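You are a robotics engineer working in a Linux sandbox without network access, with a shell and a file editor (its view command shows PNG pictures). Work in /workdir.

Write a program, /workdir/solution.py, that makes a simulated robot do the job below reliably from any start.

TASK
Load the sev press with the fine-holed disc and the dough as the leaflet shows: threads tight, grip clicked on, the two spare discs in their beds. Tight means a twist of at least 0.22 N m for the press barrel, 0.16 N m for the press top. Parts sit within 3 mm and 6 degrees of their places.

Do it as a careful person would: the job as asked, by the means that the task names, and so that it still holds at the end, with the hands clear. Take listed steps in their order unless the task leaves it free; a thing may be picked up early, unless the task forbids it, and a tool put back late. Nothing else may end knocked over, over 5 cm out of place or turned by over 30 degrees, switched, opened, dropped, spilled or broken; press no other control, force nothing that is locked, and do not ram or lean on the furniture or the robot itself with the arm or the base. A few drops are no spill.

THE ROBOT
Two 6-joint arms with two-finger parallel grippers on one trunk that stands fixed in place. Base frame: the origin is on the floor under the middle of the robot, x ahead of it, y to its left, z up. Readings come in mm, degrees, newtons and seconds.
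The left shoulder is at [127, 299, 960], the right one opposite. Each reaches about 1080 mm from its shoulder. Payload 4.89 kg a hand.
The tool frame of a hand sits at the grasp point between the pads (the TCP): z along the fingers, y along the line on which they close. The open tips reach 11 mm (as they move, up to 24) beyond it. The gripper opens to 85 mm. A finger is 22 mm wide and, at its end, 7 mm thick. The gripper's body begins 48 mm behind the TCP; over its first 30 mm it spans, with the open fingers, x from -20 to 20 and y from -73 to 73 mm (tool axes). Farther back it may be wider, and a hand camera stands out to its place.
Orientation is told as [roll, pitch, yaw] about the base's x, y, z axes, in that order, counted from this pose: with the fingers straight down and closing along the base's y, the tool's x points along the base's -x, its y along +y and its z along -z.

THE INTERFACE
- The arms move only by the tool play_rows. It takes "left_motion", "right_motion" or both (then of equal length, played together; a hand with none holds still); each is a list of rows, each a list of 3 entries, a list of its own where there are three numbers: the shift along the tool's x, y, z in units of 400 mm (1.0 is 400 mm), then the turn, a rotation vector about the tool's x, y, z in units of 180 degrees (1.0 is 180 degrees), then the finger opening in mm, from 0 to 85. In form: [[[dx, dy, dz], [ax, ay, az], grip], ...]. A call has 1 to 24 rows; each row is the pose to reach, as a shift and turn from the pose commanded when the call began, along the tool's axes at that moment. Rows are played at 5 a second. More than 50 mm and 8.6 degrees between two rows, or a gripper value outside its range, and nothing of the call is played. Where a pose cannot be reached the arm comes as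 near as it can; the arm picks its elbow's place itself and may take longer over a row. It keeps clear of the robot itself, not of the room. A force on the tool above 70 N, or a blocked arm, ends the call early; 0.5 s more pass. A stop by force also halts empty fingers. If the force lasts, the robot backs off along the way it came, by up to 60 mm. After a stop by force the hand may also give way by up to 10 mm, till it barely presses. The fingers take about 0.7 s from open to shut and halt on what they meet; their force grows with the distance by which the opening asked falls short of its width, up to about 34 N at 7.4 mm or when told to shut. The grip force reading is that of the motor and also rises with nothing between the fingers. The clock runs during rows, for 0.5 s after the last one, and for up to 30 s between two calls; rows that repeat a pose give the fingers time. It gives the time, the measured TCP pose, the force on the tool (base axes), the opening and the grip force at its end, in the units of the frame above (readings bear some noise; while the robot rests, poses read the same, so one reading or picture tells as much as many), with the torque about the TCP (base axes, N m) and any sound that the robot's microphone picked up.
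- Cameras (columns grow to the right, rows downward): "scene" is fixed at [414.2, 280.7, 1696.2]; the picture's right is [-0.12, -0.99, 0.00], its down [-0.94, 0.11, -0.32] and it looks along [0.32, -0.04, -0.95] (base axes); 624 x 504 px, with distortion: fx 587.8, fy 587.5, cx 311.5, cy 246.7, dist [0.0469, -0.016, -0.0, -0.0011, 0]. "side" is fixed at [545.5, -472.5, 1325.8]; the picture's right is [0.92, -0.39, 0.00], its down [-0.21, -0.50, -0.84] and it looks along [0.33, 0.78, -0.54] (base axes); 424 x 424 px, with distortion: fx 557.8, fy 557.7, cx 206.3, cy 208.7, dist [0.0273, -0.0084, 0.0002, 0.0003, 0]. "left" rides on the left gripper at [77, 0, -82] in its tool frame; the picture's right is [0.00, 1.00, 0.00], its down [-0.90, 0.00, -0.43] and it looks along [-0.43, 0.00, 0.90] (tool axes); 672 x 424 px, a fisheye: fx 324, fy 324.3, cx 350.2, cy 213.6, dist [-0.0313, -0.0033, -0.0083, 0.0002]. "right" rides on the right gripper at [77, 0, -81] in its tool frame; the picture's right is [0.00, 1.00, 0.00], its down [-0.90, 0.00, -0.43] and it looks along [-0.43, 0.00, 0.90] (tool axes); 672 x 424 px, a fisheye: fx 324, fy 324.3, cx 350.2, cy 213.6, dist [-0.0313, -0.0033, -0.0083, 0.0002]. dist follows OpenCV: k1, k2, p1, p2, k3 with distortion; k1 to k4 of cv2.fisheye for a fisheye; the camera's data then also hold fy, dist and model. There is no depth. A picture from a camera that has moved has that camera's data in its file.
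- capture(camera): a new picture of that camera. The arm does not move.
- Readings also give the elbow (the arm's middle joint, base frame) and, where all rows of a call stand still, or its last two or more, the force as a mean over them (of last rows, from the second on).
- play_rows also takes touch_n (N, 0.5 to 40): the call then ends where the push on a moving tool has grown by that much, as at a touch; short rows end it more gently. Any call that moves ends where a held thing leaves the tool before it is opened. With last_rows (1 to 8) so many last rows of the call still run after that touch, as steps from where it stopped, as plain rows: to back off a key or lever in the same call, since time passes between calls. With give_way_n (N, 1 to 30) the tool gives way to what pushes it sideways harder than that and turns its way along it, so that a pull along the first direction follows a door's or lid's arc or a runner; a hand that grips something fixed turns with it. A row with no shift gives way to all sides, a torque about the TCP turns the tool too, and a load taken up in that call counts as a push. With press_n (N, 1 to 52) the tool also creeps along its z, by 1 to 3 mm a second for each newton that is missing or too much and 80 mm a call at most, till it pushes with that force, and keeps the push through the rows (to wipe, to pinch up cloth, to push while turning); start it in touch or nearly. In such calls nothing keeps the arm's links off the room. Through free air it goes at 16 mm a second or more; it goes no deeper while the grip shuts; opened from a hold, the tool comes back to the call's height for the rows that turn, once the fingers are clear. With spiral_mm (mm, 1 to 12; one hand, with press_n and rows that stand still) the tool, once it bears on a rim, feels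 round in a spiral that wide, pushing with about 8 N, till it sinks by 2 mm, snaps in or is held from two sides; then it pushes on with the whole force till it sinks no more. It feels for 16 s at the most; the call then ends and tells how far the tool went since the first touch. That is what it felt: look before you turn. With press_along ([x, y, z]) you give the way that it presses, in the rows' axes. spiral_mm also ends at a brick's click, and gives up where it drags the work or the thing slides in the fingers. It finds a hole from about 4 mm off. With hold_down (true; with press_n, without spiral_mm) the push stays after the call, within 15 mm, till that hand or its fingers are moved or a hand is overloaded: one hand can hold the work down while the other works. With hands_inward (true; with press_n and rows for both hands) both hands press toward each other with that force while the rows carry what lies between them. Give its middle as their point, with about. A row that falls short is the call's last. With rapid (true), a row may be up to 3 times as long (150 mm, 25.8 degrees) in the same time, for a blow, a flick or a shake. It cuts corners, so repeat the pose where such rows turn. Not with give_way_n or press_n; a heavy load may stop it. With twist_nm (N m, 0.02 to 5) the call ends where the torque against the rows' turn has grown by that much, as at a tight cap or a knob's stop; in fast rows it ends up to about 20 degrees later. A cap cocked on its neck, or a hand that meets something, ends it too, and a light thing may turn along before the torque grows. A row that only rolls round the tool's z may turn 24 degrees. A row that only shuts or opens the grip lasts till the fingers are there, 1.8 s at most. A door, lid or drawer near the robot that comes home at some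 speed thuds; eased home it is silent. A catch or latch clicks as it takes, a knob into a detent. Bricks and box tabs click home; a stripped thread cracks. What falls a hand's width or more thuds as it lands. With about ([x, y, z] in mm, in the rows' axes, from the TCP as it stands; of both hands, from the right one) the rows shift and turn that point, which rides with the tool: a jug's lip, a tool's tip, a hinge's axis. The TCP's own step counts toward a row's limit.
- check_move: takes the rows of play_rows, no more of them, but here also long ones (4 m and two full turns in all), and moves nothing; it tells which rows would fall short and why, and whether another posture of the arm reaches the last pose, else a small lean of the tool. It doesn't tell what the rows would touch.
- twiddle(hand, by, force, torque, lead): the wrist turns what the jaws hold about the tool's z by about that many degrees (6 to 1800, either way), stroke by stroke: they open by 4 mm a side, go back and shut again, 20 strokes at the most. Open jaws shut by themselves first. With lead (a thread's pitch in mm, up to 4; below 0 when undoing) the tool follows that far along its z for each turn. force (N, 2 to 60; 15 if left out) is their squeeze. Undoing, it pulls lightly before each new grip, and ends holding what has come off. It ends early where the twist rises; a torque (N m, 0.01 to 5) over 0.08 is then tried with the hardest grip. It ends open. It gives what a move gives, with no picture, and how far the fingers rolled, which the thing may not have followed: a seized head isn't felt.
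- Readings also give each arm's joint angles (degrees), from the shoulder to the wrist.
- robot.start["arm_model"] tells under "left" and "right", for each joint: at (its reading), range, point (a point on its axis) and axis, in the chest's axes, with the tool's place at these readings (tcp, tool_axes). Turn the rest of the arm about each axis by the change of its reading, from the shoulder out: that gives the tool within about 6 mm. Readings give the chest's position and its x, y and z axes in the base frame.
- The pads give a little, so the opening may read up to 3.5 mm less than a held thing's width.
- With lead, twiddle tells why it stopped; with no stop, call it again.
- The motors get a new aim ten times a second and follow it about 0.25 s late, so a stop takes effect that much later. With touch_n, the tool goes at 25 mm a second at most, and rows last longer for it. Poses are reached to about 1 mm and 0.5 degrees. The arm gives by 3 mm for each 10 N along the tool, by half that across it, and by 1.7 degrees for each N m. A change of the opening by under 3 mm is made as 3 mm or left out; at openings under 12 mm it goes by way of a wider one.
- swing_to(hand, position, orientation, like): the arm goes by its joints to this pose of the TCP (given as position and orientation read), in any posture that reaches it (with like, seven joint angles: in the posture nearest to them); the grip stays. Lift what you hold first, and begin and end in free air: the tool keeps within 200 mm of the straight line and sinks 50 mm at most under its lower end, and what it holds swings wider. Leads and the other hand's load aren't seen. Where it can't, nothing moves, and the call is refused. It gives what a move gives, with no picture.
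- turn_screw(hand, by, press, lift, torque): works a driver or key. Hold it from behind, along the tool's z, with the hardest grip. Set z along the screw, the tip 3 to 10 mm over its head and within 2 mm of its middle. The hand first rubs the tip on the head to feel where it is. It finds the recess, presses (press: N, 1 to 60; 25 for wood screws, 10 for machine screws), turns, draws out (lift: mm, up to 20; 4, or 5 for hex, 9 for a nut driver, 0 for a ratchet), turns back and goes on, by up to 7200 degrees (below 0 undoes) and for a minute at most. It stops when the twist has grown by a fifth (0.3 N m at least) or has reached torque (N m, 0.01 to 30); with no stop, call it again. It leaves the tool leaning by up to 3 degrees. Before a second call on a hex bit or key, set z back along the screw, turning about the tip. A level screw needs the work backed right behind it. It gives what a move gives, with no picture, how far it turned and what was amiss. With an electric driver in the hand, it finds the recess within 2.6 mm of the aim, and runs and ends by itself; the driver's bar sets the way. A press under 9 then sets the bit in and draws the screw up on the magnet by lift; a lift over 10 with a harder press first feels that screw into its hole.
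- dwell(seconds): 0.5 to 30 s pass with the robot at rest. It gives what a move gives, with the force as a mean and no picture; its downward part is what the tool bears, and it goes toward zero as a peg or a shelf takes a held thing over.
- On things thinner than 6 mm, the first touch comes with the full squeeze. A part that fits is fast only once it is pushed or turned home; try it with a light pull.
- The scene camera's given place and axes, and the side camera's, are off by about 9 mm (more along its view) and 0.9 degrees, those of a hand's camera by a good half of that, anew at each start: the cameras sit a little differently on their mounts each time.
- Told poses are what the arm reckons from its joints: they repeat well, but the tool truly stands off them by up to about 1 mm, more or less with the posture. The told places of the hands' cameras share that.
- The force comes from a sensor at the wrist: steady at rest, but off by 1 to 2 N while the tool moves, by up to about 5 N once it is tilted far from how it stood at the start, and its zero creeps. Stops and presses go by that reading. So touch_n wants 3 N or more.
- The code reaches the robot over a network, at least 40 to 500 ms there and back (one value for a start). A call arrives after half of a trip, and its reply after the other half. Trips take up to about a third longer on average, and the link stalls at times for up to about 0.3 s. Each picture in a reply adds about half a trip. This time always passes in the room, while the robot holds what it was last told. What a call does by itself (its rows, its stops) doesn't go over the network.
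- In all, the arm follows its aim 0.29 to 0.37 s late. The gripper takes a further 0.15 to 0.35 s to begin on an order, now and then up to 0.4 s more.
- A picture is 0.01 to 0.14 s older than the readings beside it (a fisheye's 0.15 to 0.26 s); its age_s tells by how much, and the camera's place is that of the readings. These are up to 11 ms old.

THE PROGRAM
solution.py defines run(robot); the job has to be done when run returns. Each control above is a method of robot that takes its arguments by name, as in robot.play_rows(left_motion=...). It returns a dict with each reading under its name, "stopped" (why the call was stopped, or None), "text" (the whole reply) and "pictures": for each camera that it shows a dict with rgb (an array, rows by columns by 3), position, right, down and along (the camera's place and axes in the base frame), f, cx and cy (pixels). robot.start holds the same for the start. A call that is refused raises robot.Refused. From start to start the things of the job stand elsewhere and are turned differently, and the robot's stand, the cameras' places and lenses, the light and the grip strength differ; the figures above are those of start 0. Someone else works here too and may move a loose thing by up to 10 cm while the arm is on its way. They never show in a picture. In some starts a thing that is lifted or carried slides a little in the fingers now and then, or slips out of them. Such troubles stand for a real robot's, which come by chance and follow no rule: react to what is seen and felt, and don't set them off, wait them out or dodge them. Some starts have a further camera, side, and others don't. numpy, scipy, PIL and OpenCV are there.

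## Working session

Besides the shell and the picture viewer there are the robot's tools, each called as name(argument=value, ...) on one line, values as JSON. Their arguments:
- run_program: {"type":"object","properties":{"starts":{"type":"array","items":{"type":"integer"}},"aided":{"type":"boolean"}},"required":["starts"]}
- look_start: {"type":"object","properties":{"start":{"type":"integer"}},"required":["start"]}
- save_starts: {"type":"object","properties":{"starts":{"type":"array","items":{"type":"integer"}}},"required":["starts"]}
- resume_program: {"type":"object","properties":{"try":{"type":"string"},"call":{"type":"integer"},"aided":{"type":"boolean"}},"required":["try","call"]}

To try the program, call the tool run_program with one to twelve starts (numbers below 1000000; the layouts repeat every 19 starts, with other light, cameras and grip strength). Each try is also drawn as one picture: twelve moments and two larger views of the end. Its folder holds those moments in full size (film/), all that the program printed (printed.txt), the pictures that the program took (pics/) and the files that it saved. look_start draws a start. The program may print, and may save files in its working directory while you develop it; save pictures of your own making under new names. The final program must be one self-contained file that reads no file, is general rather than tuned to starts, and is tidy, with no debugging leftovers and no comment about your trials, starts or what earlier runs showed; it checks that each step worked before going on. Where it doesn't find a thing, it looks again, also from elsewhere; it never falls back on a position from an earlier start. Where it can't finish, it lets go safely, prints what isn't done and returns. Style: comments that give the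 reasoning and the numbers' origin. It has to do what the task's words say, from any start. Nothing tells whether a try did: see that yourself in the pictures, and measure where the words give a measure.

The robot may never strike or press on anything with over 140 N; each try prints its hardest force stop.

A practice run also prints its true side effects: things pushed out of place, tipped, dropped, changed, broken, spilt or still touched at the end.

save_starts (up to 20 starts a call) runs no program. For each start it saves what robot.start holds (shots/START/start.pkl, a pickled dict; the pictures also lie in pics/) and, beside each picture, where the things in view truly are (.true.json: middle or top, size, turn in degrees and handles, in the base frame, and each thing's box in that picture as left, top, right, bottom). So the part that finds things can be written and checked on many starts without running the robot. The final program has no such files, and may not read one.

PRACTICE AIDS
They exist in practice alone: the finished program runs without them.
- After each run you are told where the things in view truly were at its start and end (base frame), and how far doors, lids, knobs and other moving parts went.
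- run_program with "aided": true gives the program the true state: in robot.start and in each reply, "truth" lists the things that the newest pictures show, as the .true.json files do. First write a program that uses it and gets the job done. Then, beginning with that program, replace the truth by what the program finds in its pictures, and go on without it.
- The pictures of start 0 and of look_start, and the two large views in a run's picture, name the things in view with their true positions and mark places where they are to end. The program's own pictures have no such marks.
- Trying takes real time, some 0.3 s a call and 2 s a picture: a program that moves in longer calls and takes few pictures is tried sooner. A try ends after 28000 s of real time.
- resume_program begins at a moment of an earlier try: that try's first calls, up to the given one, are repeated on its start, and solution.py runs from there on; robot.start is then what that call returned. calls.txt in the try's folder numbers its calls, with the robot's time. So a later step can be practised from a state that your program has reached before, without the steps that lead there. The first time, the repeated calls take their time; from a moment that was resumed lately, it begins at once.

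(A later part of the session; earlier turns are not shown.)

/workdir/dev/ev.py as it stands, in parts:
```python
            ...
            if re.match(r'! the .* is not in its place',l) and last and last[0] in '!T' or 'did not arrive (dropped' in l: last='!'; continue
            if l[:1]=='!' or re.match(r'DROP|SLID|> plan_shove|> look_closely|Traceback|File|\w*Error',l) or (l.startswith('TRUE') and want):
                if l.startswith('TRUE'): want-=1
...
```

```bash
cd /workdir && python3 dev/ev.py $(ls runs | grep ^073) | grep -v "^==\|DROP" | sed 's/look_closely/lc/; s/ [0-9.]*s$//'
```

```text
# 073_start53
  51 TRUE star disc [775, 129, 748] -91.0 17 [740, 757]
  78 > lc star disc [796.1 152.8 792.8] -> (0.90 <[774.5 129.1 745.5] y-29.5 t17.4>)
  87 ! the jaws did not get hold of the star disc
  91 TRUE fine-holed disc [745, 167, 761] -90.0 0 [760, 762]
  91 TRUE star disc [776, 120, 748] -92.0 15 [740, 755]
  91 TRUE slotted disc [745, 245, 761] -90.0 0 [760, 762]
  123 ! True
  165 > lc slotted disc [745.8 245.2 760.8] -> (0.89 <[745.3 245.1 758.4] y89.4 t0.0>)
  165 ! there is no room to take the slotted disc
  165 > plan_shove slotted disc -> (<[733.3 245.1 785.2] y-0.0 t180.0> [-50. 0. 0.])
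  174 TRUE slotted disc [728, 245, 760] -91.0 50 [740, 779]
  201 > lc slotted disc [774.3 222.9 793.] -> (0.76 <[730.2 245.4 756.3] y98.3 t47.3>)
  229 ! True
  243 TRUE six-sided ring [741, 355, 749] -51.0 0 [740, 758]
  267 > lc ring [741.8 356.2 747.6] -> (0.73 <[741.5 356.1 738.4] y50.4 t0.0>)
  276 > lc ring [775. 337.9 796.3] -> (0.94 <[741.5 356.2 738.4] y8.7 t0.0>)
  287 SLID ring [-0.2 -0.1 4.6] [0. -0.1 0.]
  296 ! True
  311 TRUE fine-holed disc [744, 169, 761] -90.0 0 [760, 762]
  337 > lc fine-holed disc [745.1 169.8 760.8] -> (0.95 <[744.3 169.6 758.4] y149.5 t0.0>)
  361 ! True
  412 > lc dough [934.7 108. 758.7] -> (0.78 <[963.5 98.6 758.7] y162.4 t90.0>)
  430 SLID dough [-3.1 -0. -3.5] [-0. 13.3 0.]
  437 ! the dough is not where it was
  459 > lc dough [915.7 54.6 768.4] -> (0.77 <[913.9 55.4 741.5] y-0.2 t0.3>)
  477 ! fetched
  517 > lc plunger [970.2 352.5 933.6] -> (0.58 <[937. 351. 760.6] y178.0 t98.6>)
  526 > lc plunger [936.1 351.9 763.2] -> (0.77 <[936.7 351.6 760.6] y180.0 t98.6>)
  526 ! there is no room to take the plunger
  526 > plan_shove plunger -> (<[811. 351.6 776.7] y-90.0 t180.0> [56. 0. 0.])
  553 > lc plunger [970.2 352.5 933.6] -> (0.71 <[959.4 358.5 760.6] y-179.6 t98.6>)
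  553 ! there is no room to take the plunger
  553 > plan_shove plunger -> (<[935.8 304.9 776.7] y-90.0 t180.0> [-28. 48.5 0.])
  582 > lc plunger [970.2 352.5 933.6] -> (0.63 <[959. 359.1 760.6] y-179.2 t98.6>)
  582 ! there is no room to take the plunger
  582 > plan_shove plunger -> (<[935.3 305.3 776.7] y-90.0 t180.0> [-28. 48.5 0.])
  609 > lc plunger [970.2 352.5 933.6] -> (0.70 <[959.5 351.8 760.6] y-179.9 t98.6>)
  609 ! there is no room to take the plunger
  609 > plan_shove plunger -> (<[936. 298.2 776.7] y60.0 t180.0> [-28. 48.5 0.])
  648 > lc top [839.1 331.5 950.7] -> (0.87 <[846.1 314.1 774.] y-2.2 t16.4>)
  648 ! there is no room to take the top
  648 > plan_shove top -> (<[868.2 276.5 808.2] y-0.0 t180.0> [-28. 48.5 0.])
  674 > lc top [839.1 331.5 950.7] -> (0.83 <[838.6 347.1 757.5] y69.5 t41.9>)
  685 ! fetched
  726 > lc grip [687.1 -11.8 757.4] -> (1.00 <[686.6 -12.2 738.4] y-0.8 t0.0>)
  726 ! there is no room to take the grip
  726 ! the grip cannot be freed
  750 > lc grip [687.1 -12.1 757.4] -> (1.00 <[686.6 -12.1 738.4] y3.8 t0.0>)
  762 ! fetched
# 073_start54
  51 TRUE star disc [707, 132, 748] -92.0 17 [740, 757]
  79 > lc star disc [734.4 158. 794.] -> (0.89 <[706.6 131.1 746.8] y26.4 t16.3>)
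  88 ! the jaws did not get hold of the star disc
  142 ! True
  157 TRUE slotted disc [679, 247, 761] -91.0 0 [760, 762]
  184 > lc slotted disc [678.8 246.8 762.1] -> (0.89 <[679.3 247. 759.7] y88.8 t0.0>)
  184 ! there is no room to take the slotted disc
  184 > plan_shove slotted disc -> (<[673.3 257.4 786.5] y-0.0 t180.0> [-25. 43.3 0.])
  193 TRUE slotted disc [663, 276, 754] -96.0 32 [735, 773]
  220 > lc slotted disc [664.4 272.2 742.1] -> (0.85 <[663.5 274. 751.6] y91.0 t28.6>)
  232 SLID slotted disc [0.1 -0.6 -0.8] [-2.4 4.5 0.]
  260 ! True
  274 TRUE six-sided ring [666, 379, 749] -112.0 0 [740, 758]
  298 > lc ring [666.2 379. 748.9] -> (0.98 <[666.5 378.6 739.7] y7.8 t0.0>)
  307 ! the hand did not arrive (stopped in row 5 (left hand): the h
  311 TRUE six-sided ring [670, 370, 749] -107.0 0 [740, 758]
  335 > lc ring [670.3 370.4 748.9] -> (0.98 <[670.4 370.2 739.7] y13.3 t0.0>)
  355 ! True
  370 TRUE fine-holed disc [781, 268, 777] -86.0 19 [765, 789]
  396 > lc fine-holed disc [774.5 263.4 805.3] -> (0.86 <[781.5 267.7 775.4] y-26.4 t18.4>)
  420 ! True
  480 > lc dough [795.6 8.8 769.7] -> (0.85 <[795. 8.5 739.7] y3.6 t0.0>)
  498 ! fetched
  539 > lc plunger [861. 505.8 794.7] -> (0.92 <[861.2 505.5 739.7] y87.8 t0.0>)
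  551 ! fetched
  589 > lc top [792.6 399.5 752.7] -> (0.90 <[792.4 399.5 739.7] y1.3 t0.0>)
  589 ! there is no room to take the top
  589 > plan_shove top -> (<[747.7 399.5 777.1] y-90.0 t180.0> [56. 0. 0.])
  618 > lc top [797.7 399.6 752.7] -> (0.96 <[797.7 399.3 739.7] y-100.3 t0.0>)
  630 ! fetched
  670 > lc grip [874. 39.7 758.9] -> (0.71 <[888. 31.2 756.8] y148.2 t71.9>)
  679 > lc grip [768. 77.2 805.1] -> (0.40 <[807.7 72.8 780.7] y-68.3 t71.0>)
  679 ! there is no room to take the grip
  717 > lc grip [904.6 91.8 758.9] -> (0.81 <[922.3 91.8 760.3] y179.9 t89.0>)
  743 ! fetched
# 073_start55
  51 TRUE star disc [819, 182, 769] -11.0 0 [768, 770]
  77 > lc star disc [806.7 165.2 793.9] -> (0.95 <[818.6 183.5 767.7] y-131.3 t0.0>)
  87 ! the hand did not arrive (stopped in row 13 (left hand): the 
  91 TRUE star disc [839, 196, 769] 65.0 0 [768, 770]
  113 TRUE star disc [841, 199, 769] 66.0 0 [768, 770]
  131 > lc star disc [817.8 182.8 794.] -> (1.00 <[840.6 200.4 767.7] y6.2 t0.0>)
  158 ! True
  201 > lc slotted disc [747.9 250.8 762.1] -> (0.92 <[747.8 250.6 759.7] y88.9 t0.0>)
  201 ! there is no room to take the slotted disc
  201 > plan_shove slotted disc -> (<[741.8 260.9 786.5] y-0.0 t180.0> [-25. 43.3 0.])
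  210 TRUE six-sided ring [716, 344, 749] -58.0 0 [740, 758]
  210 TRUE slotted disc [733, 278, 753] -94.0 29 [735, 770]
  237 > lc slotted disc [730.9 281. 762.1] -> (0.86 <[733.5 277.8 750.3] y92.2 t26.0>)
  265 ! True
  279 TRUE six-sided ring [778, 322, 763] -56.0 34 [732, 795]
  304 > lc ring [808.2 302. 797.6] -> (0.79 <[782.4 321.3 755.2] y-175.6 t34.2>)
  324 ! True
  365 > lc fine-holed disc [746.7 173. 762.1] -> (0.97 <[746.5 172.7 759.7] y-91.4 t0.0>)
  390 ! True
  443 > lc dough [769.8 31.6 760.] -> (0.85 <[798.4 22. 760.] y162.5 t90.0>)
  460 SLID dough [-5. 0.1 5.1] [-0. 5.4 0.]
  464 ! the hand did not arrive (stopped in row 5 (left hand): the f
  466 ! the hand did not arrive (stopped in row 1 (left hand): the a
  470 ! the dough is not where it was
  492 > lc dough [855.4 68.2 768.4] -> (0.65 <[867.5 62.7 748.4] y145.9 t88.0>)
  501 > lc dough [822.1 136.1 816.5] -> (0.50 <[861.4 66.8 748.3] y146.5 t79.7>)
  501 ! there is no room to take the dough
  501 > plan_shove dough -> (<[793.5 92.7 770.5] y60.0 t180.0> [54.1 -14.5 0.])
  543 > lc plunger [955.3 139.6 848.1] -> (0.72 <[941. 142.4 759.5] y170.3 t72.8>)
  552 > lc plunger [885.9 62.9 756.9] -> (0.50 <[942.6 141.3 771.9] y169.2 t98.6>)
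  579 ! fetched
  617 > lc top [835. 418.5 752.7] -> (0.97 <[835.3 418.4 739.7] y2.3 t0.0>)
  617 ! there is no room to take the top
  617 > plan_shove top -> (<[812.9 379.6 777.1] y-0.0 t180.0> [28. 48.5 0.])
  644 > lc top [840.4 432.9 752.7] -> (0.98 <[840.4 432.7 739.7] y157.6 t0.0>)
  655 ! fetched
  693 > lc grip [677. 215. 758.7] -> (0.98 <[676.8 214.9 739.7] y164.3 t0.0>)
  693 ! there is no room to take the grip
  693 > plan_shove grip -> (<[686.4 179.3 782.1] y-0.0 t180.0> [-6.7 25.1 0.])
  720 > lc grip [673.4 238. 758.7] -> (0.99 <[673.3 237.9 739.7] y3.6 t0.0>)
  732 ! fetched
# 073_start57
  51 TRUE star disc [821, 210, 769] -156.0 0 [768, 770]
  91 > lc star disc [800. 210.5 793.7] -> (0.96 <[821.2 208.2 767.6] y-155.8 t0.0>)
  100 ! the jaws did not get hold of the star disc
  103 TRUE star disc [825, 217, 769] -151.0 0 [768, 770]
  149 ! True
  192 > lc slotted disc [670.9 325.4 762.] -> (0.89 <[671.4 325.3 759.6] y-104.3 t0.0>)
  192 ! there is no room to take the slotted disc
  192 > plan_shove slotted disc -> (<[662.9 316.8 786.4] y-0.0 t180.0> [-35.4 -35.4 0.])
  201 TRUE slotted disc [639, 299, 748] -106.0 17 [739, 758]
  228 > lc slotted disc [678.5 317.5 793.3] -> (0.85 <[638.6 298.4 746.7] y72.3 t17.0>)
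  240 SLID slotted disc [2.7 -0.4 -0.2] [2.2 0.2 -0.]
  266 ! True
  280 TRUE six-sided ring [823, 334, 766] 63.0 45 [740, 793]
  305 > lc ring [835.8 316.5 807.9] -> (0.77 <[827.9 330.5 759.7] y174.6 t45.3>)
  325 ! True
  340 TRUE fine-holed disc [792, 274, 755] -96.0 36 [736, 774]
  366 > lc fine-holed disc [824.7 276.4 804.7] -> (0.88 <[791.9 272.4 753.7] y149.4 t35.5>)
  390 ! True
  441 > lc dough [889.7 129.6 769.6] -> (0.91 <[889.9 129.6 739.6] y-173.9 t0.0>)
  459 ! fetched
  504 > lc plunger [879.9 432.6 794.6] -> (0.96 <[880. 432.5 739.6] y90.4 t0.0>)
  515 SLID plunger [0.1 -0.2 15.2] [0. 1.7 -0.]
  515 ! fetched
  553 > lc top [831.8 372.9 951.5] -> (0.31 <[846.9 321.3 768.4] y157.9 t90.0>)
  575 > lc top [831.8 372.9 951.5] -> (0.31 <[803. 322.9 768.4] y-30.0 t90.0>)
  575 ! the top is not to be seen
  597 > lc top [831.8 372.9 951.5] -> (0.29 <[805. 325.9 768.4] y-25.9 t90.0>)
  606 > lc top [957. -33.8 846.8] -> (0.49 <[968.9 -95.4 799.1] y125.1 t98.1>)
  628 > lc top [831.8 372.9 951.5] -> (0.32 <[846.8 321.7 768.4] y159.2 t90.0>)
  628 ! the top is not to be seen
  649 > lc top [831.8 372.9 951.5] -> (0.32 <[803.8 326.4 768.4] y-20.7 t90.0>)
  671 > lc top [831.8 372.9 951.5] -> (0.30 <[854. 317.3 749.6] y103.2 t0.0>)
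  671 ! the top is not to be seen
  693 > lc top [831.8 372.9 951.5] -> (0.31 <[854.6 317.9 749.6] y71.0 t0.0>)
  715 > lc top [831.8 372.9 951.5] -> (0.28 <[815.8 323.6 768.4] y-26.8 t90.0>)
  715 ! the top is not to be seen
  749 > lc grip [708.6 18.8 758.6] -> (1.00 <[708.6 18.8 739.6] y1.7 t0.0>)
  749 ! there is no room to take the grip
  749 > plan_shove grip -> (<[744.4 9.2 782.] y-0.0 t180.0> [-39.6 10.6 0.])
  777 > lc grip [672.8 24.1 758.6] -> (1.00 <[673. 24.1 739.6] y2.0 t0.0>)
  789 ! fetched
  793 SLID grip [-0.2 -0. 4.4] [-0. -0.7 -0.]
```

```bash
cd /workdir && ls && wc -l src/*.py && ls runs 2>/dev/null | tail -5; cat dev/build.sh; cat dev/lg.py
```

```text
__pycache__
dev
old
pics
runs
shots
solution.py
src
start0
tmp
  159 src/a_head.py
   72 src/b_parts.py
  207 src/c_view.py
  204 src/d_find.py
  103 src/e_hand.py
  201 src/f_scene.py
  542 src/g_work.py
  314 src/h_job.py
 1802 total
072_start52
073_start53
073_start54
073_start55
073_start57
cd /workdir; cat src/[a-h]_*.py > solution.py; [ "$1" = dbg ] && cat dev/trace.py >> solution.py; python3 -m pyflakes solution.py 2>/dev/null; python3 -m py_compile solution.py; wc -l solution.py
import sys,re,glob
# usage: lg.py run [first step regex] [last step regex]
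L=open(glob.glob(f'/workdir/runs/{sys.argv[1]}/log.txt')[0]).read().split('\n')
a=sys.argv[2] if len(sys.argv)>2 else ''; b=sys.argv[3] if len(sys.argv)>3 else a
on=not a; seen=False; out=[]
for l in L:
    if l.startswith('====='):
        if a and seen and not re.search(b,l): break
        if a and re.search(a,l): on=True
        if on and a and re.search(b,l): seen=True
    if not on or re.match(r'\[\d+\] look<',l): continue
    l=re.sub(r' +',' ',l).replace('[ ','[').replace(' ]',']').replace('<fetch','').replace(' 0.0s','')
    l=re.sub(r'capture (#\d+).*',r'\1',l)
    m=re.match(r'\[\d+\] (settle|tighten|travel<look_at|travel<overview)',l)
    if m and m.group(1).startswith('travel') and 'STOP' not in l and 'HEARD' not in l: continue
    if m and out and re.match(r'\[\d+\] '+m.group(1),out[-1]) and 'HEARD' not in out[-1]: l+=' +'+'+'*out[-1].count('+'); out.pop()
    out.append(l[:200])
print('\n'.join(out))
```

```bash
cd /workdir && cat src/a_*.py src/b_*.py src/c_*.py
```

```text
"""Loads the sev press as its leaflet shows.

The left hand calibrates its camera on the stand, finds every part by fitting the part's shape to the
edges in its pictures, and looks again before each grasp and after each step. The right hand only
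holds the plunger's rod while the grip is clicked on.
Lengths are in mm, angles in degrees, forces in N, all in the base frame unless said otherwise.
"""
import contextlib
import copy
import functools
import itertools
from collections import namedtuple

import cv2
import numpy as np
from scipy import ndimage
from scipy.optimize import least_squares
from scipy.spatial import cKDTree
from scipy.spatial.transform import Rotation


class Trouble(Exception):
    """A step did not go as planned."""


class NoRoom(Trouble):
    """No grasp is free and within reach."""

    def __init__(self, part):
        super().__init__(f"there is no room to take the {part.name}")
        self.part = part


class StandMoved(Trouble):
    """The stand has to be found again."""


# ---------------------------------------------------------------- poses

UP = np.array([0.0, 0.0, 1.0])


def vec(*values):
    return np.array(values, float)


def norm(v):
    return np.linalg.norm(v, axis=-1)


def unit(v):
    return v / (norm(v)[..., None] + 1e-12)


def turn(rotvec):
    return Rotation.from_rotvec(rotvec, degrees=True).as_matrix()


def turn_between(a, b):
    """The rotation vector, in the axes a, that takes a to b."""
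    return Rotation.from_matrix(a.T @ b).as_rotvec(degrees=True)


def wrap(angle, period=360.0):
    return (angle + period / 2) % period - period / 2


class Pose(namedtuple("Pose", "p R")):
    """A place and its axes (the columns of R)."""

    def of(self, points):
        return np.asarray(points, float) @ self.R.T + self.p

    def into(self, points):
        return (np.asarray(points, float) - self.p) @ self.R

    def __matmul__(self, other):
        return Pose(self.of(other.p), self.R @ other.R)

    def inverse(self):
        return Pose(-self.p @ self.R, self.R.T)

    def shifted(self, shift):
        return Pose(self.p + shift, self.R)

    def raised(self, height):
        return self.shifted(height * UP)

    def at_height(self, z):
        return self.raised(z - self.p[2])

    def spun(self, angle):
        return Pose(self.p, turn(angle * UP) @ self.R)

    @property
    def yaw(self):
        return np.degrees(np.arctan2(-self.R[0, 1], self.R[1, 1]))

    @property
    def tilt(self):
        return np.degrees(np.arccos(np.clip(self.R[2, 2], -1, 1)))

    @property
    def heading(self):
        """The way that the z axis leans."""
        return np.degrees(np.arctan2(self.R[1, 2], self.R[0, 2]))

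    @property
    def tipping(self):
        """The least turn that takes the vertical to the line of the z axis."""
        return turn(wrap(self.tilt, 180) * unit(np.cross(UP, self.R[:, 2])))


def upright(p, yaw=0.0):
    return Pose(np.array(p, float), turn(yaw * UP))


def line(a, b, step, sweep=8.0):
    """Poses from a to b, at most `step` mm and `sweep` degrees apart. Yaw goes the way that the wrist
    can: never through 180."""
    lean_a, lean_b = a.spun(-a.yaw).R, b.spun(-b.yaw).R
    lean, yaw = turn_between(lean_a, lean_b), b.yaw - a.yaw
    count = int(max(norm(b.p - a.p) / step, np.hypot(norm(lean), yaw) / sweep)) + 1
    return [Pose(a.p + t * (b.p - a.p), lean_a @ turn(t * lean)).spun(a.yaw + t * yaw)
            for t in np.linspace(0, 1, count + 1)]


FINGERS_DOWN = np.diag([-1.0, 1.0, -1.0])


def tool_axes(yaw, lean=0.0):
    """Fingers down; with a positive lean they point away from the camera's side of the hand."""
    return turn(yaw * UP) @ turn(vec(0, -lean, 0)) @ FINGERS_DOWN


def tip_reach(opening):
    """How far the tips stand beyond the TCP: they swing on 57 mm links, from 11 (open) to 24."""
    return np.sqrt(57.1 ** 2 - (opening / 2 - 4.9) ** 2) - 32.5


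def hand_boxes(opening):
    """Fingers, links and body of the gripper as (low corner, high corner) in the tool's axes."""
    half, tip = opening / 2, tip_reach(opening)
    one_side = [((-11, half, tip - 16), (11, half + 9, tip)),
                ((-11, half, tip - 38), (11, half + 16, tip - 16)),
                ((-20, half + 2, tip - 62), (20, half + 32, tip - 36)),
                ((-20, 0, -85), (20, 73, tip - 62))]
    other_side = [((a[0], -b[1], a[2]), (b[0], -a[1], b[2])) for a, b in one_side]
    return np.array(one_side + other_side + [((-38, -42, -150), (38, 42, -68))], float)


def corners(boxes):
    return np.array([list(itertools.product(*box.T)) for box in boxes])


def tips_height(tool, opening):
    return tool.of(corners(hand_boxes(opening)))[..., 2].min()


# ---------------------------------------------------------------- the parts' shapes

def circle(radius, z, x=0.0, y=0.0, corners=48):
    a = np.arange(corners) * 2 * np.pi / corners
    return np.c_[x + radius * np.cos(a), y + radius * np.sin(a), np.full(corners, float(z))]


def hexagon(across_flats, z, x=0.0):
    return circle(across_flats / np.sqrt(3), z, x, corners=6)


def lathe(*profile):
    """A convex round solid from (radius, height) pairs."""
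    return np.vstack([circle(radius, z) for radius, z in profile])


def slab(length, width, heights, corner):
    return np.vstack([circle(corner, z, i * (length / 2 - corner), j * (width / 2 - corner), 16)
                      for z in heights for i in (-1, 1) for j in (-1, 1)])


def on_leaflet(across, up):
    """Points of the leaflet's face, which leans back by 35 degrees from its foot."""
    return np.array([(a, u, 0.0) for a in across for u in up]) @ turn(vec(55, 0, 0)).T + 2 * UP


# A part's origin is the middle of its underside. It is a union of convex solids, whose outline
# shows in a picture, with recesses whose edges show too; these open upwards (1) or downwards (-1).
# A turn by `period` about its axis leaves it the same; that is 0 if it is round. Sizes are the kit's own.
Recess = namedtuple("Recess", "rim depth opens", defaults=(0.0, 1))
Part = namedtuple("Part", "name solids recesses period", defaults=((), 0))

TABLE_HEIGHT = 740.0  # nominal; it is measured along with the camera's mount
STAND_LENGTH, STAND_WIDTH, STAND_HEIGHT, POCKET_DEPTH, BED_DEPTH = 214.0, 96.0, 28.0, 7.0, 4.0
POCKET_X, BED_X = -62.0, {"star": 6.0, "slotted": 68.0}
DISC_HEIGHT = 2.4
BOARD_WIDTH, BOARD_HEIGHT, POST_RADIUS, POST_HEIGHT = 46.0, 10.0, 16.5, 20.0  # the discs come on a board's posts
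RING_HEIGHT, LIP_HEIGHT = 18.4, 3.4
BARREL_HEIGHT, DOUGH_HEIGHT, PLUNGER_HEIGHT, TOP_HEIGHT, GRIP_HEIGHT = 105.0, 60.0, 110.0, 26.0, 38.0

STAND = Part("stand", [slab(STAND_LENGTH, STAND_WIDTH, (0, STAND_HEIGHT), 8)],
             [Recess(hexagon(58.7, STAND_HEIGHT - 0.4, POCKET_X), POCKET_DEPTH - 1.4)]
             + [Recess(circle(25.9, STAND_HEIGHT - 0.4, x), BED_DEPTH - 0.6) for x in BED_X.values()], 360)
DISCS = {kind: Part(f"{kind} disc", [circle(24.6, DISC_HEIGHT)], (), period)
         for kind, period in (("star", 60), ("slotted", 180), ("fine-holed", 0))}
RING = Part("ring", [np.vstack([hexagon(57, 0), hexagon(57, 9)]), lathe((28.3, 9), (28.3, RING_HEIGHT))],
            [Recess(circle(20, LIP_HEIGHT), LIP_HEIGHT)], 60)
BARREL = Part("barrel", [lathe((24.7, 0), (24.7, BARREL_HEIGHT))],
              [Recess(circle(22.3, 0), opens=-1), Recess(circle(22.3, BARREL_HEIGHT))])
DOUGH = Part("dough", [lathe((17, 0), (19.5, 4.5), (20.3, 30), (19.5, 57.5), (15.5, DOUGH_HEIGHT))])
SQUEEZED_DOUGH = DOUGH._replace(solids=[DOUGH.solids[0] * (1, 0.92, 1)])
PLUNGER = Part("plunger", [lathe((21.5, 0), (21.5, 6)), lathe((6, 6), (6, 108), (4.5, PLUNGER_HEIGHT))])
TOP = Part("top", [lathe((28.8, 0), (28.8, 12), (27.8, 15)), lathe((11, 13), (11, TOP_HEIGHT))],
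           [Recess(circle(26.2, -0.5), opens=-1), Recess(circle(7.7, 11), opens=-1),
            Recess(circle(6.8, TOP_HEIGHT - 0.5))])
GRIP = Part("grip", [lathe((13.7, 0), (13.7, 14)),
                     lathe((13.7, 14), (21, 21), (21, 29), (18, 34), (12, 37), (4, GRIP_HEIGHT))])
# The leaflet is as white as the table, so it is found by the dark plan in its lower right corner.
LEAFLET = Part("leaflet", [on_leaflet((-70, 70), (15, 76))], (), 360)
LEAFLET_FACE = on_leaflet(np.arange(-340, 85, 12), np.arange(0, 325, 12))


def body(part):
    return np.vstack(part.solids)


def above(part, height):
    """What shows of a part that is sunk in a seat up to this height."""
    return part._replace(solids=[np.maximum(solid, (-np.inf, -np.inf, height))
                                 for solid in part.solids if solid[:, 2].max() > height])


# ---------------------------------------------------------------- pictures and shape fitting

def sample(image, pixels, how=cv2.INTER_LINEAR):
    pixels = pixels.astype(np.float32)
    return cv2.remap(image, pixels[..., 0], pixels[..., 1], how)


class View:
    """One picture with its camera. `mount` corrects the told pose: a shift and a turn in the camera's
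    axes, then a shift in the base's. A camera's pictures share it, so a calibration reaches them all."""

    def __init__(self, picture, mount):
        axes = np.array([picture["right"], picture["down"], picture["along"]], float).T
        self.told = Pose(vec(*picture["position"]), Rotation.from_matrix(axes).as_matrix())
        self.mount = mount
        self.focal = vec(picture["f"], picture.get("fy", picture["f"]))
        self.centre = vec(picture["cx"], picture["cy"])
        self.dist = np.array(picture.get("dist", np.zeros(5)), float)
        self.fisheye = picture.get("model") == "fisheye"
        self.rgb = cv2.GaussianBlur(np.asarray(picture["rgb"], np.float32), (0, 0), 0.7)
        self.usable = np.zeros(self.rgb.shape[:2], np.float32)
        self.usable[4:-4, 4:-4] = 1
        if self.fisheye:  # the lens's image circle ends about 60 degrees off its axis
            rows, columns = np.indices(self.usable.shape)
            self.usable[np.hypot(columns - self.centre[0], rows - self.centre[1]) > self.focal[0]] = 0
        # Every part is redder than it is blue, measured against the white table: the picture's bright pixels.
        colours = self.rgb[self.usable > 0]
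        ranked = colours[np.argsort(colours.sum(1))]
        red, green, blue = np.moveaxis(self.rgb / np.median(ranked[len(ranked) * 6 // 10:], 0), -1, 0)
        self.warmth = (red - blue) / (red + 0.1)
        self.redness, self.yellowness = (red - green) / (red + 0.1), (green - blue) / (green + 0.1)

    @property
    def camera(self):
        return self.told.shifted(self.mount[6:]) @ Pose(self.mount[:3], turn(self.mount[3:6]))

    def project(self, points):
        x, y, z = np.moveaxis(self.camera.into(points), -1, 0)
        k = self.dist
        if self.fisheye:
            r = np.hypot(x, y) + 1e-9
            t = np.minimum(np.arctan2(r, z), 1.4)
            scale = t * np.polyval([k[3], k[2], k[1], k[0], 1], t * t) / r
            u, v = x * scale, y * scale
        else:
            x, y = np.clip(x / z, -1.2, 1.2), np.clip(y / z, -1.2, 1.2)
            r2 = x * x + y * y
            scale = np.polyval([k[4], k[1], k[0], 1], r2)
            u = x * scale + 2 * k[2] * x * y + k[3] * (r2 + 2 * x * x)
            v = y * scale + k[2] * (r2 + 2 * y * y) + 2 * k[3] * x * y
        return np.stack([u, v], -1) * self.focal + self.centre

    def hide(self, solid, margin=5):
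        """Ignore the pixels that a convex solid covers."""
        hull = cv2.convexHull(np.round(self.project(solid)).astype(np.int32))
        cv2.fillConvexPoly(self.usable, hull, 0)
        cv2.polylines(self.usable, [hull], True, 0, 2 * margin)

    def outline(self, part, pose, spacing=2.5):
        """Points of the part's visible edges, `spacing` pixels apart, and their outward normals
        in the picture."""
        eye = self.camera.p
        ahead = unit(pose.p - eye)
        across = unit(np.cross(self.camera.R[:, 1], ahead))
        pinhole = Pose(eye, np.c_[across, np.cross(ahead, across), ahead])

        def flat(points):  # a pinhole view, in which straight edges stay straight
            q = pinhole.into(points)
            return q[:, :2] / q[:, 2:] * self.focal[0]

        def trace(loop):
            loop = np.vstack([loop, loop[:1]])
            length = np.r_[0, np.cumsum(norm(np.diff(flat(loop), axis=0)))]
            marks = np.arange(spacing / 2, length[-1] - 0.1, spacing)
            return [np.stack([np.interp(marks + d, length, c) for c in loop.T], 1) for d in (0, 0.1)]

        solids = [pose.of(solid) for solid in part.solids]
        loops = [s[cv2.convexHull(flat(s).astype(np.float32), returnPoints=False)[:, 0]] for s in solids]
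        pairs = []
        for loop in loops:
            points, onward = trace(loop)
            for other in (flat(o).astype(np.float32) for o in loops if o is not loop):
                shows = np.array([cv2.pointPolygonTest(other, tuple(q), True) < -0.5 for q in flat(points)], bool)
                points, onward = points[shows], onward[shows]
            pairs.append((points, onward))
        for rim, depth, opens in part.recesses:
            if (pose.into(eye)[2] - rim[0, 2]) * opens < 0:  # away from the camera
                continue
            # Where the recess's wall faces the camera, the clear edge is the one at the wall's foot.
            points, onward = trace(pose.of(rim))
            faces = np.sum(np.cross(pose.R[:, 2], onward - points) * (eye - points), 1) > 0
            sink = np.outer(faces, depth * pose.R[:, 2])
            pairs.append((points - sink, onward - sink))
        points, onward = (np.vstack(column) for column in zip(*pairs))
        along = unit(self.project(onward) - self.project(points))
        return points, np.c_[along[:, 1], -along[:, 0]]

    def nearest_edges(self, pixels, normals, reach):
        """Along each normal, the offset of the strongest colour step within reach, and its height."""
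        offsets = np.arange(-reach - 0.75, reach + 0.76, 0.25)
        profile = sample(self.rgb, pixels[:, None] + offsets[:, None] * normals[:, None], cv2.INTER_CUBIC)
        step = norm(profile[:, 4:] - profile[:, :-4])
        before, here, after = step[:, :-2], step[:, 1:-1], step[:, 2:]
        peaks = here * ((here >= before) & (here > after))
        best = np.argmax(peaks * np.exp(-0.5 * (offsets[3:-3] / reach) ** 2), 1)
        a, b, c, height = (x[np.arange(len(best)), best] for x in (before, here, after, peaks))
        return offsets[3:-3][best] + 0.125 * np.clip((c - a) / (2 * b - a - c + 1e-6), -1, 1), height


# Which of a pose's six freedoms (shift x, y, z, turn x, y, z) a fit may use.
SLIDE, SLIDE_SPIN, SHIFT, SHIFT_SPIN = (np.eye(6)[axes] for axes in ([0, 1], [0, 1, 5], [0, 1, 2], [0, 1, 2, 5]))


def fit(views, part, pose, freedoms, reaches=(5, 3, 2, 2), calibrate=False, least_shown=0.0):
    """Moves the pose, and with `calibrate` the camera's mount, till the part's edges lie on the
    pictures' edges. Gives the pose and the share of visible edge points that match within a pixel.
    Of all the points, the share `least_shown` counts as visible in any case."""
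    count, match = len(freedoms), 0.0
    for reach in reaches:
        slopes, misses, visible, total = [], [], 0, 0
        for view in views:
            points, normals = view.outline(part, pose)
            pixels = view.project(points)
            miss, height = view.nearest_edges(pixels, normals, reach)
            shows = sample(view.usable, pixels[None])[0] > 0.99
            visible, total = visible + shows.sum(), total + len(shows)
            keep = shows & (height > 5)  # grey levels per pixel: above the cameras' grain
            slope = np.stack([np.sum((view.project(points + 0.1 * e) - pixels) * normals, 1) * 10
                              for e in np.eye(3)], 1)
            columns = np.c_[slope, np.radians(np.cross(points - pose.p, slope))] @ freedoms.T
            if calibrate:
                eye, axes = view.camera
                columns = np.c_[columns, -slope @ axes, -np.radians(np.cross(points - eye, slope)) @ axes]
            slopes.append(columns[keep])
            misses.append(miss[keep])
        slopes, misses = np.vstack(slopes), np.concatenate(misses)
        if len(misses) < 10:
            return pose, 0.0
        step = np.zeros(slopes.shape[1])
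        for scale in np.geomspace(reach, max(0.5, reach / 5), 6):  # ever harder on stray edges
            weighted = slopes.T / (1 + ((misses - slopes @ step) / scale) ** 2)
            step = np.linalg.solve(weighted @ slopes + 0.05 * np.eye(len(step)), weighted @ misses)
        change = step[:count] @ freedoms
        pose = Pose(pose.p + change[:3], turn(change[3:]) @ pose.R)
        if calibrate:
            views[0].mount[:6] += step[count:]
        match = np.sum(np.abs(misses - slopes @ step) < 1) / max(visible, least_shown * total)
    return pose, match


def search(views, part, poses, radius, pitch=1.5, ways=np.eye(3)[:2]):
    """The poses, each shifted along these ways by up to `radius`: first the one whose edges match best,
    then the best elsewhere, and so on."""
    steps = np.arange(-(radius // pitch), radius // pitch + 1) * pitch
    shifts = np.array([s for s in itertools.product(steps, repeat=len(ways)) if norm(s) <= radius]) @ ways
    scores = np.zeros((len(poses), len(shifts)))
    for view, (index, pose) in itertools.product(views, enumerate(poses)):
        half = max(1.2, 0.7 * pitch * view.focal[0] / norm(pose.p - view.camera.p))
        points, normals = view.outline(part, pose, max(5, 2 * half))
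        pixels = view.project(points + shifts[:, None])
        step = norm(sample(view.rgb, pixels + half * normals) - sample(view.rgb, pixels - half * normals))
        # Steps count up to 40 grey levels, so that a whole outline beats a piece of a stark one.
        scores[index] += np.where(sample(view.usable, pixels) > 0.99, np.minimum(step, 40), 15).mean(1)
    while scores.any():
        index, shift = np.unravel_index(scores.argmax(), scores.shape)
        yield poses[index].shifted(shifts[shift])
        scores[:, norm(shifts - shifts[shift]) < 15] = 0


def disc_pattern(kind):
    """The edges of a disc's openings, drawn at 4 pixels a mm round the picture's middle."""
    if kind == "star":
        shapes = [circle(1, 0, corners=12)[:, :2] * np.tile([5.0, 11.5], 6)[:, None]]
    elif kind == "slotted":
        shapes = [vec((-x, y - 1.2), (x, y - 1.2), (x, y + 1.2), (-x, y + 1.2))
                  for x, y in ((12, -10), (16, 0), (12, 10))]
    else:
        shapes = [circle(0.9, 0, x, y, 8)[:, :2]
                  for n in range(5) for x, y, _ in circle(4.5 * n, 0, corners=max(1, 6 * n))]
    drawing = np.zeros((169, 169), np.uint8)
    cv2.fillPoly(drawing, [np.round((s * 4 + 84) * 16).astype(np.int32) for s in shapes], 255, cv2.LINE_AA, 4)
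    return edge_strength(cv2.GaussianBlur(drawing.astype(np.float32), (0, 0), 1.5))


def edge_strength(image):
    squares = sum(cv2.Sobel(image, cv2.CV_32F, *order) ** 2 for order in ((1, 0), (0, 1)))
    return np.sqrt(np.atleast_3d(squares).sum(2)) / 8


def read_disc(view, pose):
    """Which disc lies at the pose: the part, its pose turned like its pattern, and the likeness."""
    x, y = np.meshgrid(*[np.arange(-84, 85) / 4] * 2)
    pixels = view.project(pose.of(np.stack([x, y, np.full_like(x, DISC_HEIGHT - 0.5)], -1)))
    inside = (np.hypot(x, y) < 20.5) & (sample(view.usable, pixels) > 0.99)
    if inside.sum() < 5000:  # a quarter of the face
        return None, pose, 0.0
    seen = np.sqrt(edge_strength(sample(view.rgb, pixels))[inside])
    guesses = []
    for kind, disc in DISCS.items():
        pattern, period = np.sqrt(disc_pattern(kind)), disc.period or 60
        for angle in range(-period // 2, period // 2):
            turned = cv2.warpAffine(pattern, cv2.getRotationMatrix2D((84, 84), -angle, 1), (169, 169))
            guesses.append((np.corrcoef(seen, turned[inside])[0, 1], kind, angle))
    likeness, kind, angle = max(guesses)
    return DISCS[kind], pose @ upright((0, 0, 0), angle), likeness
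```

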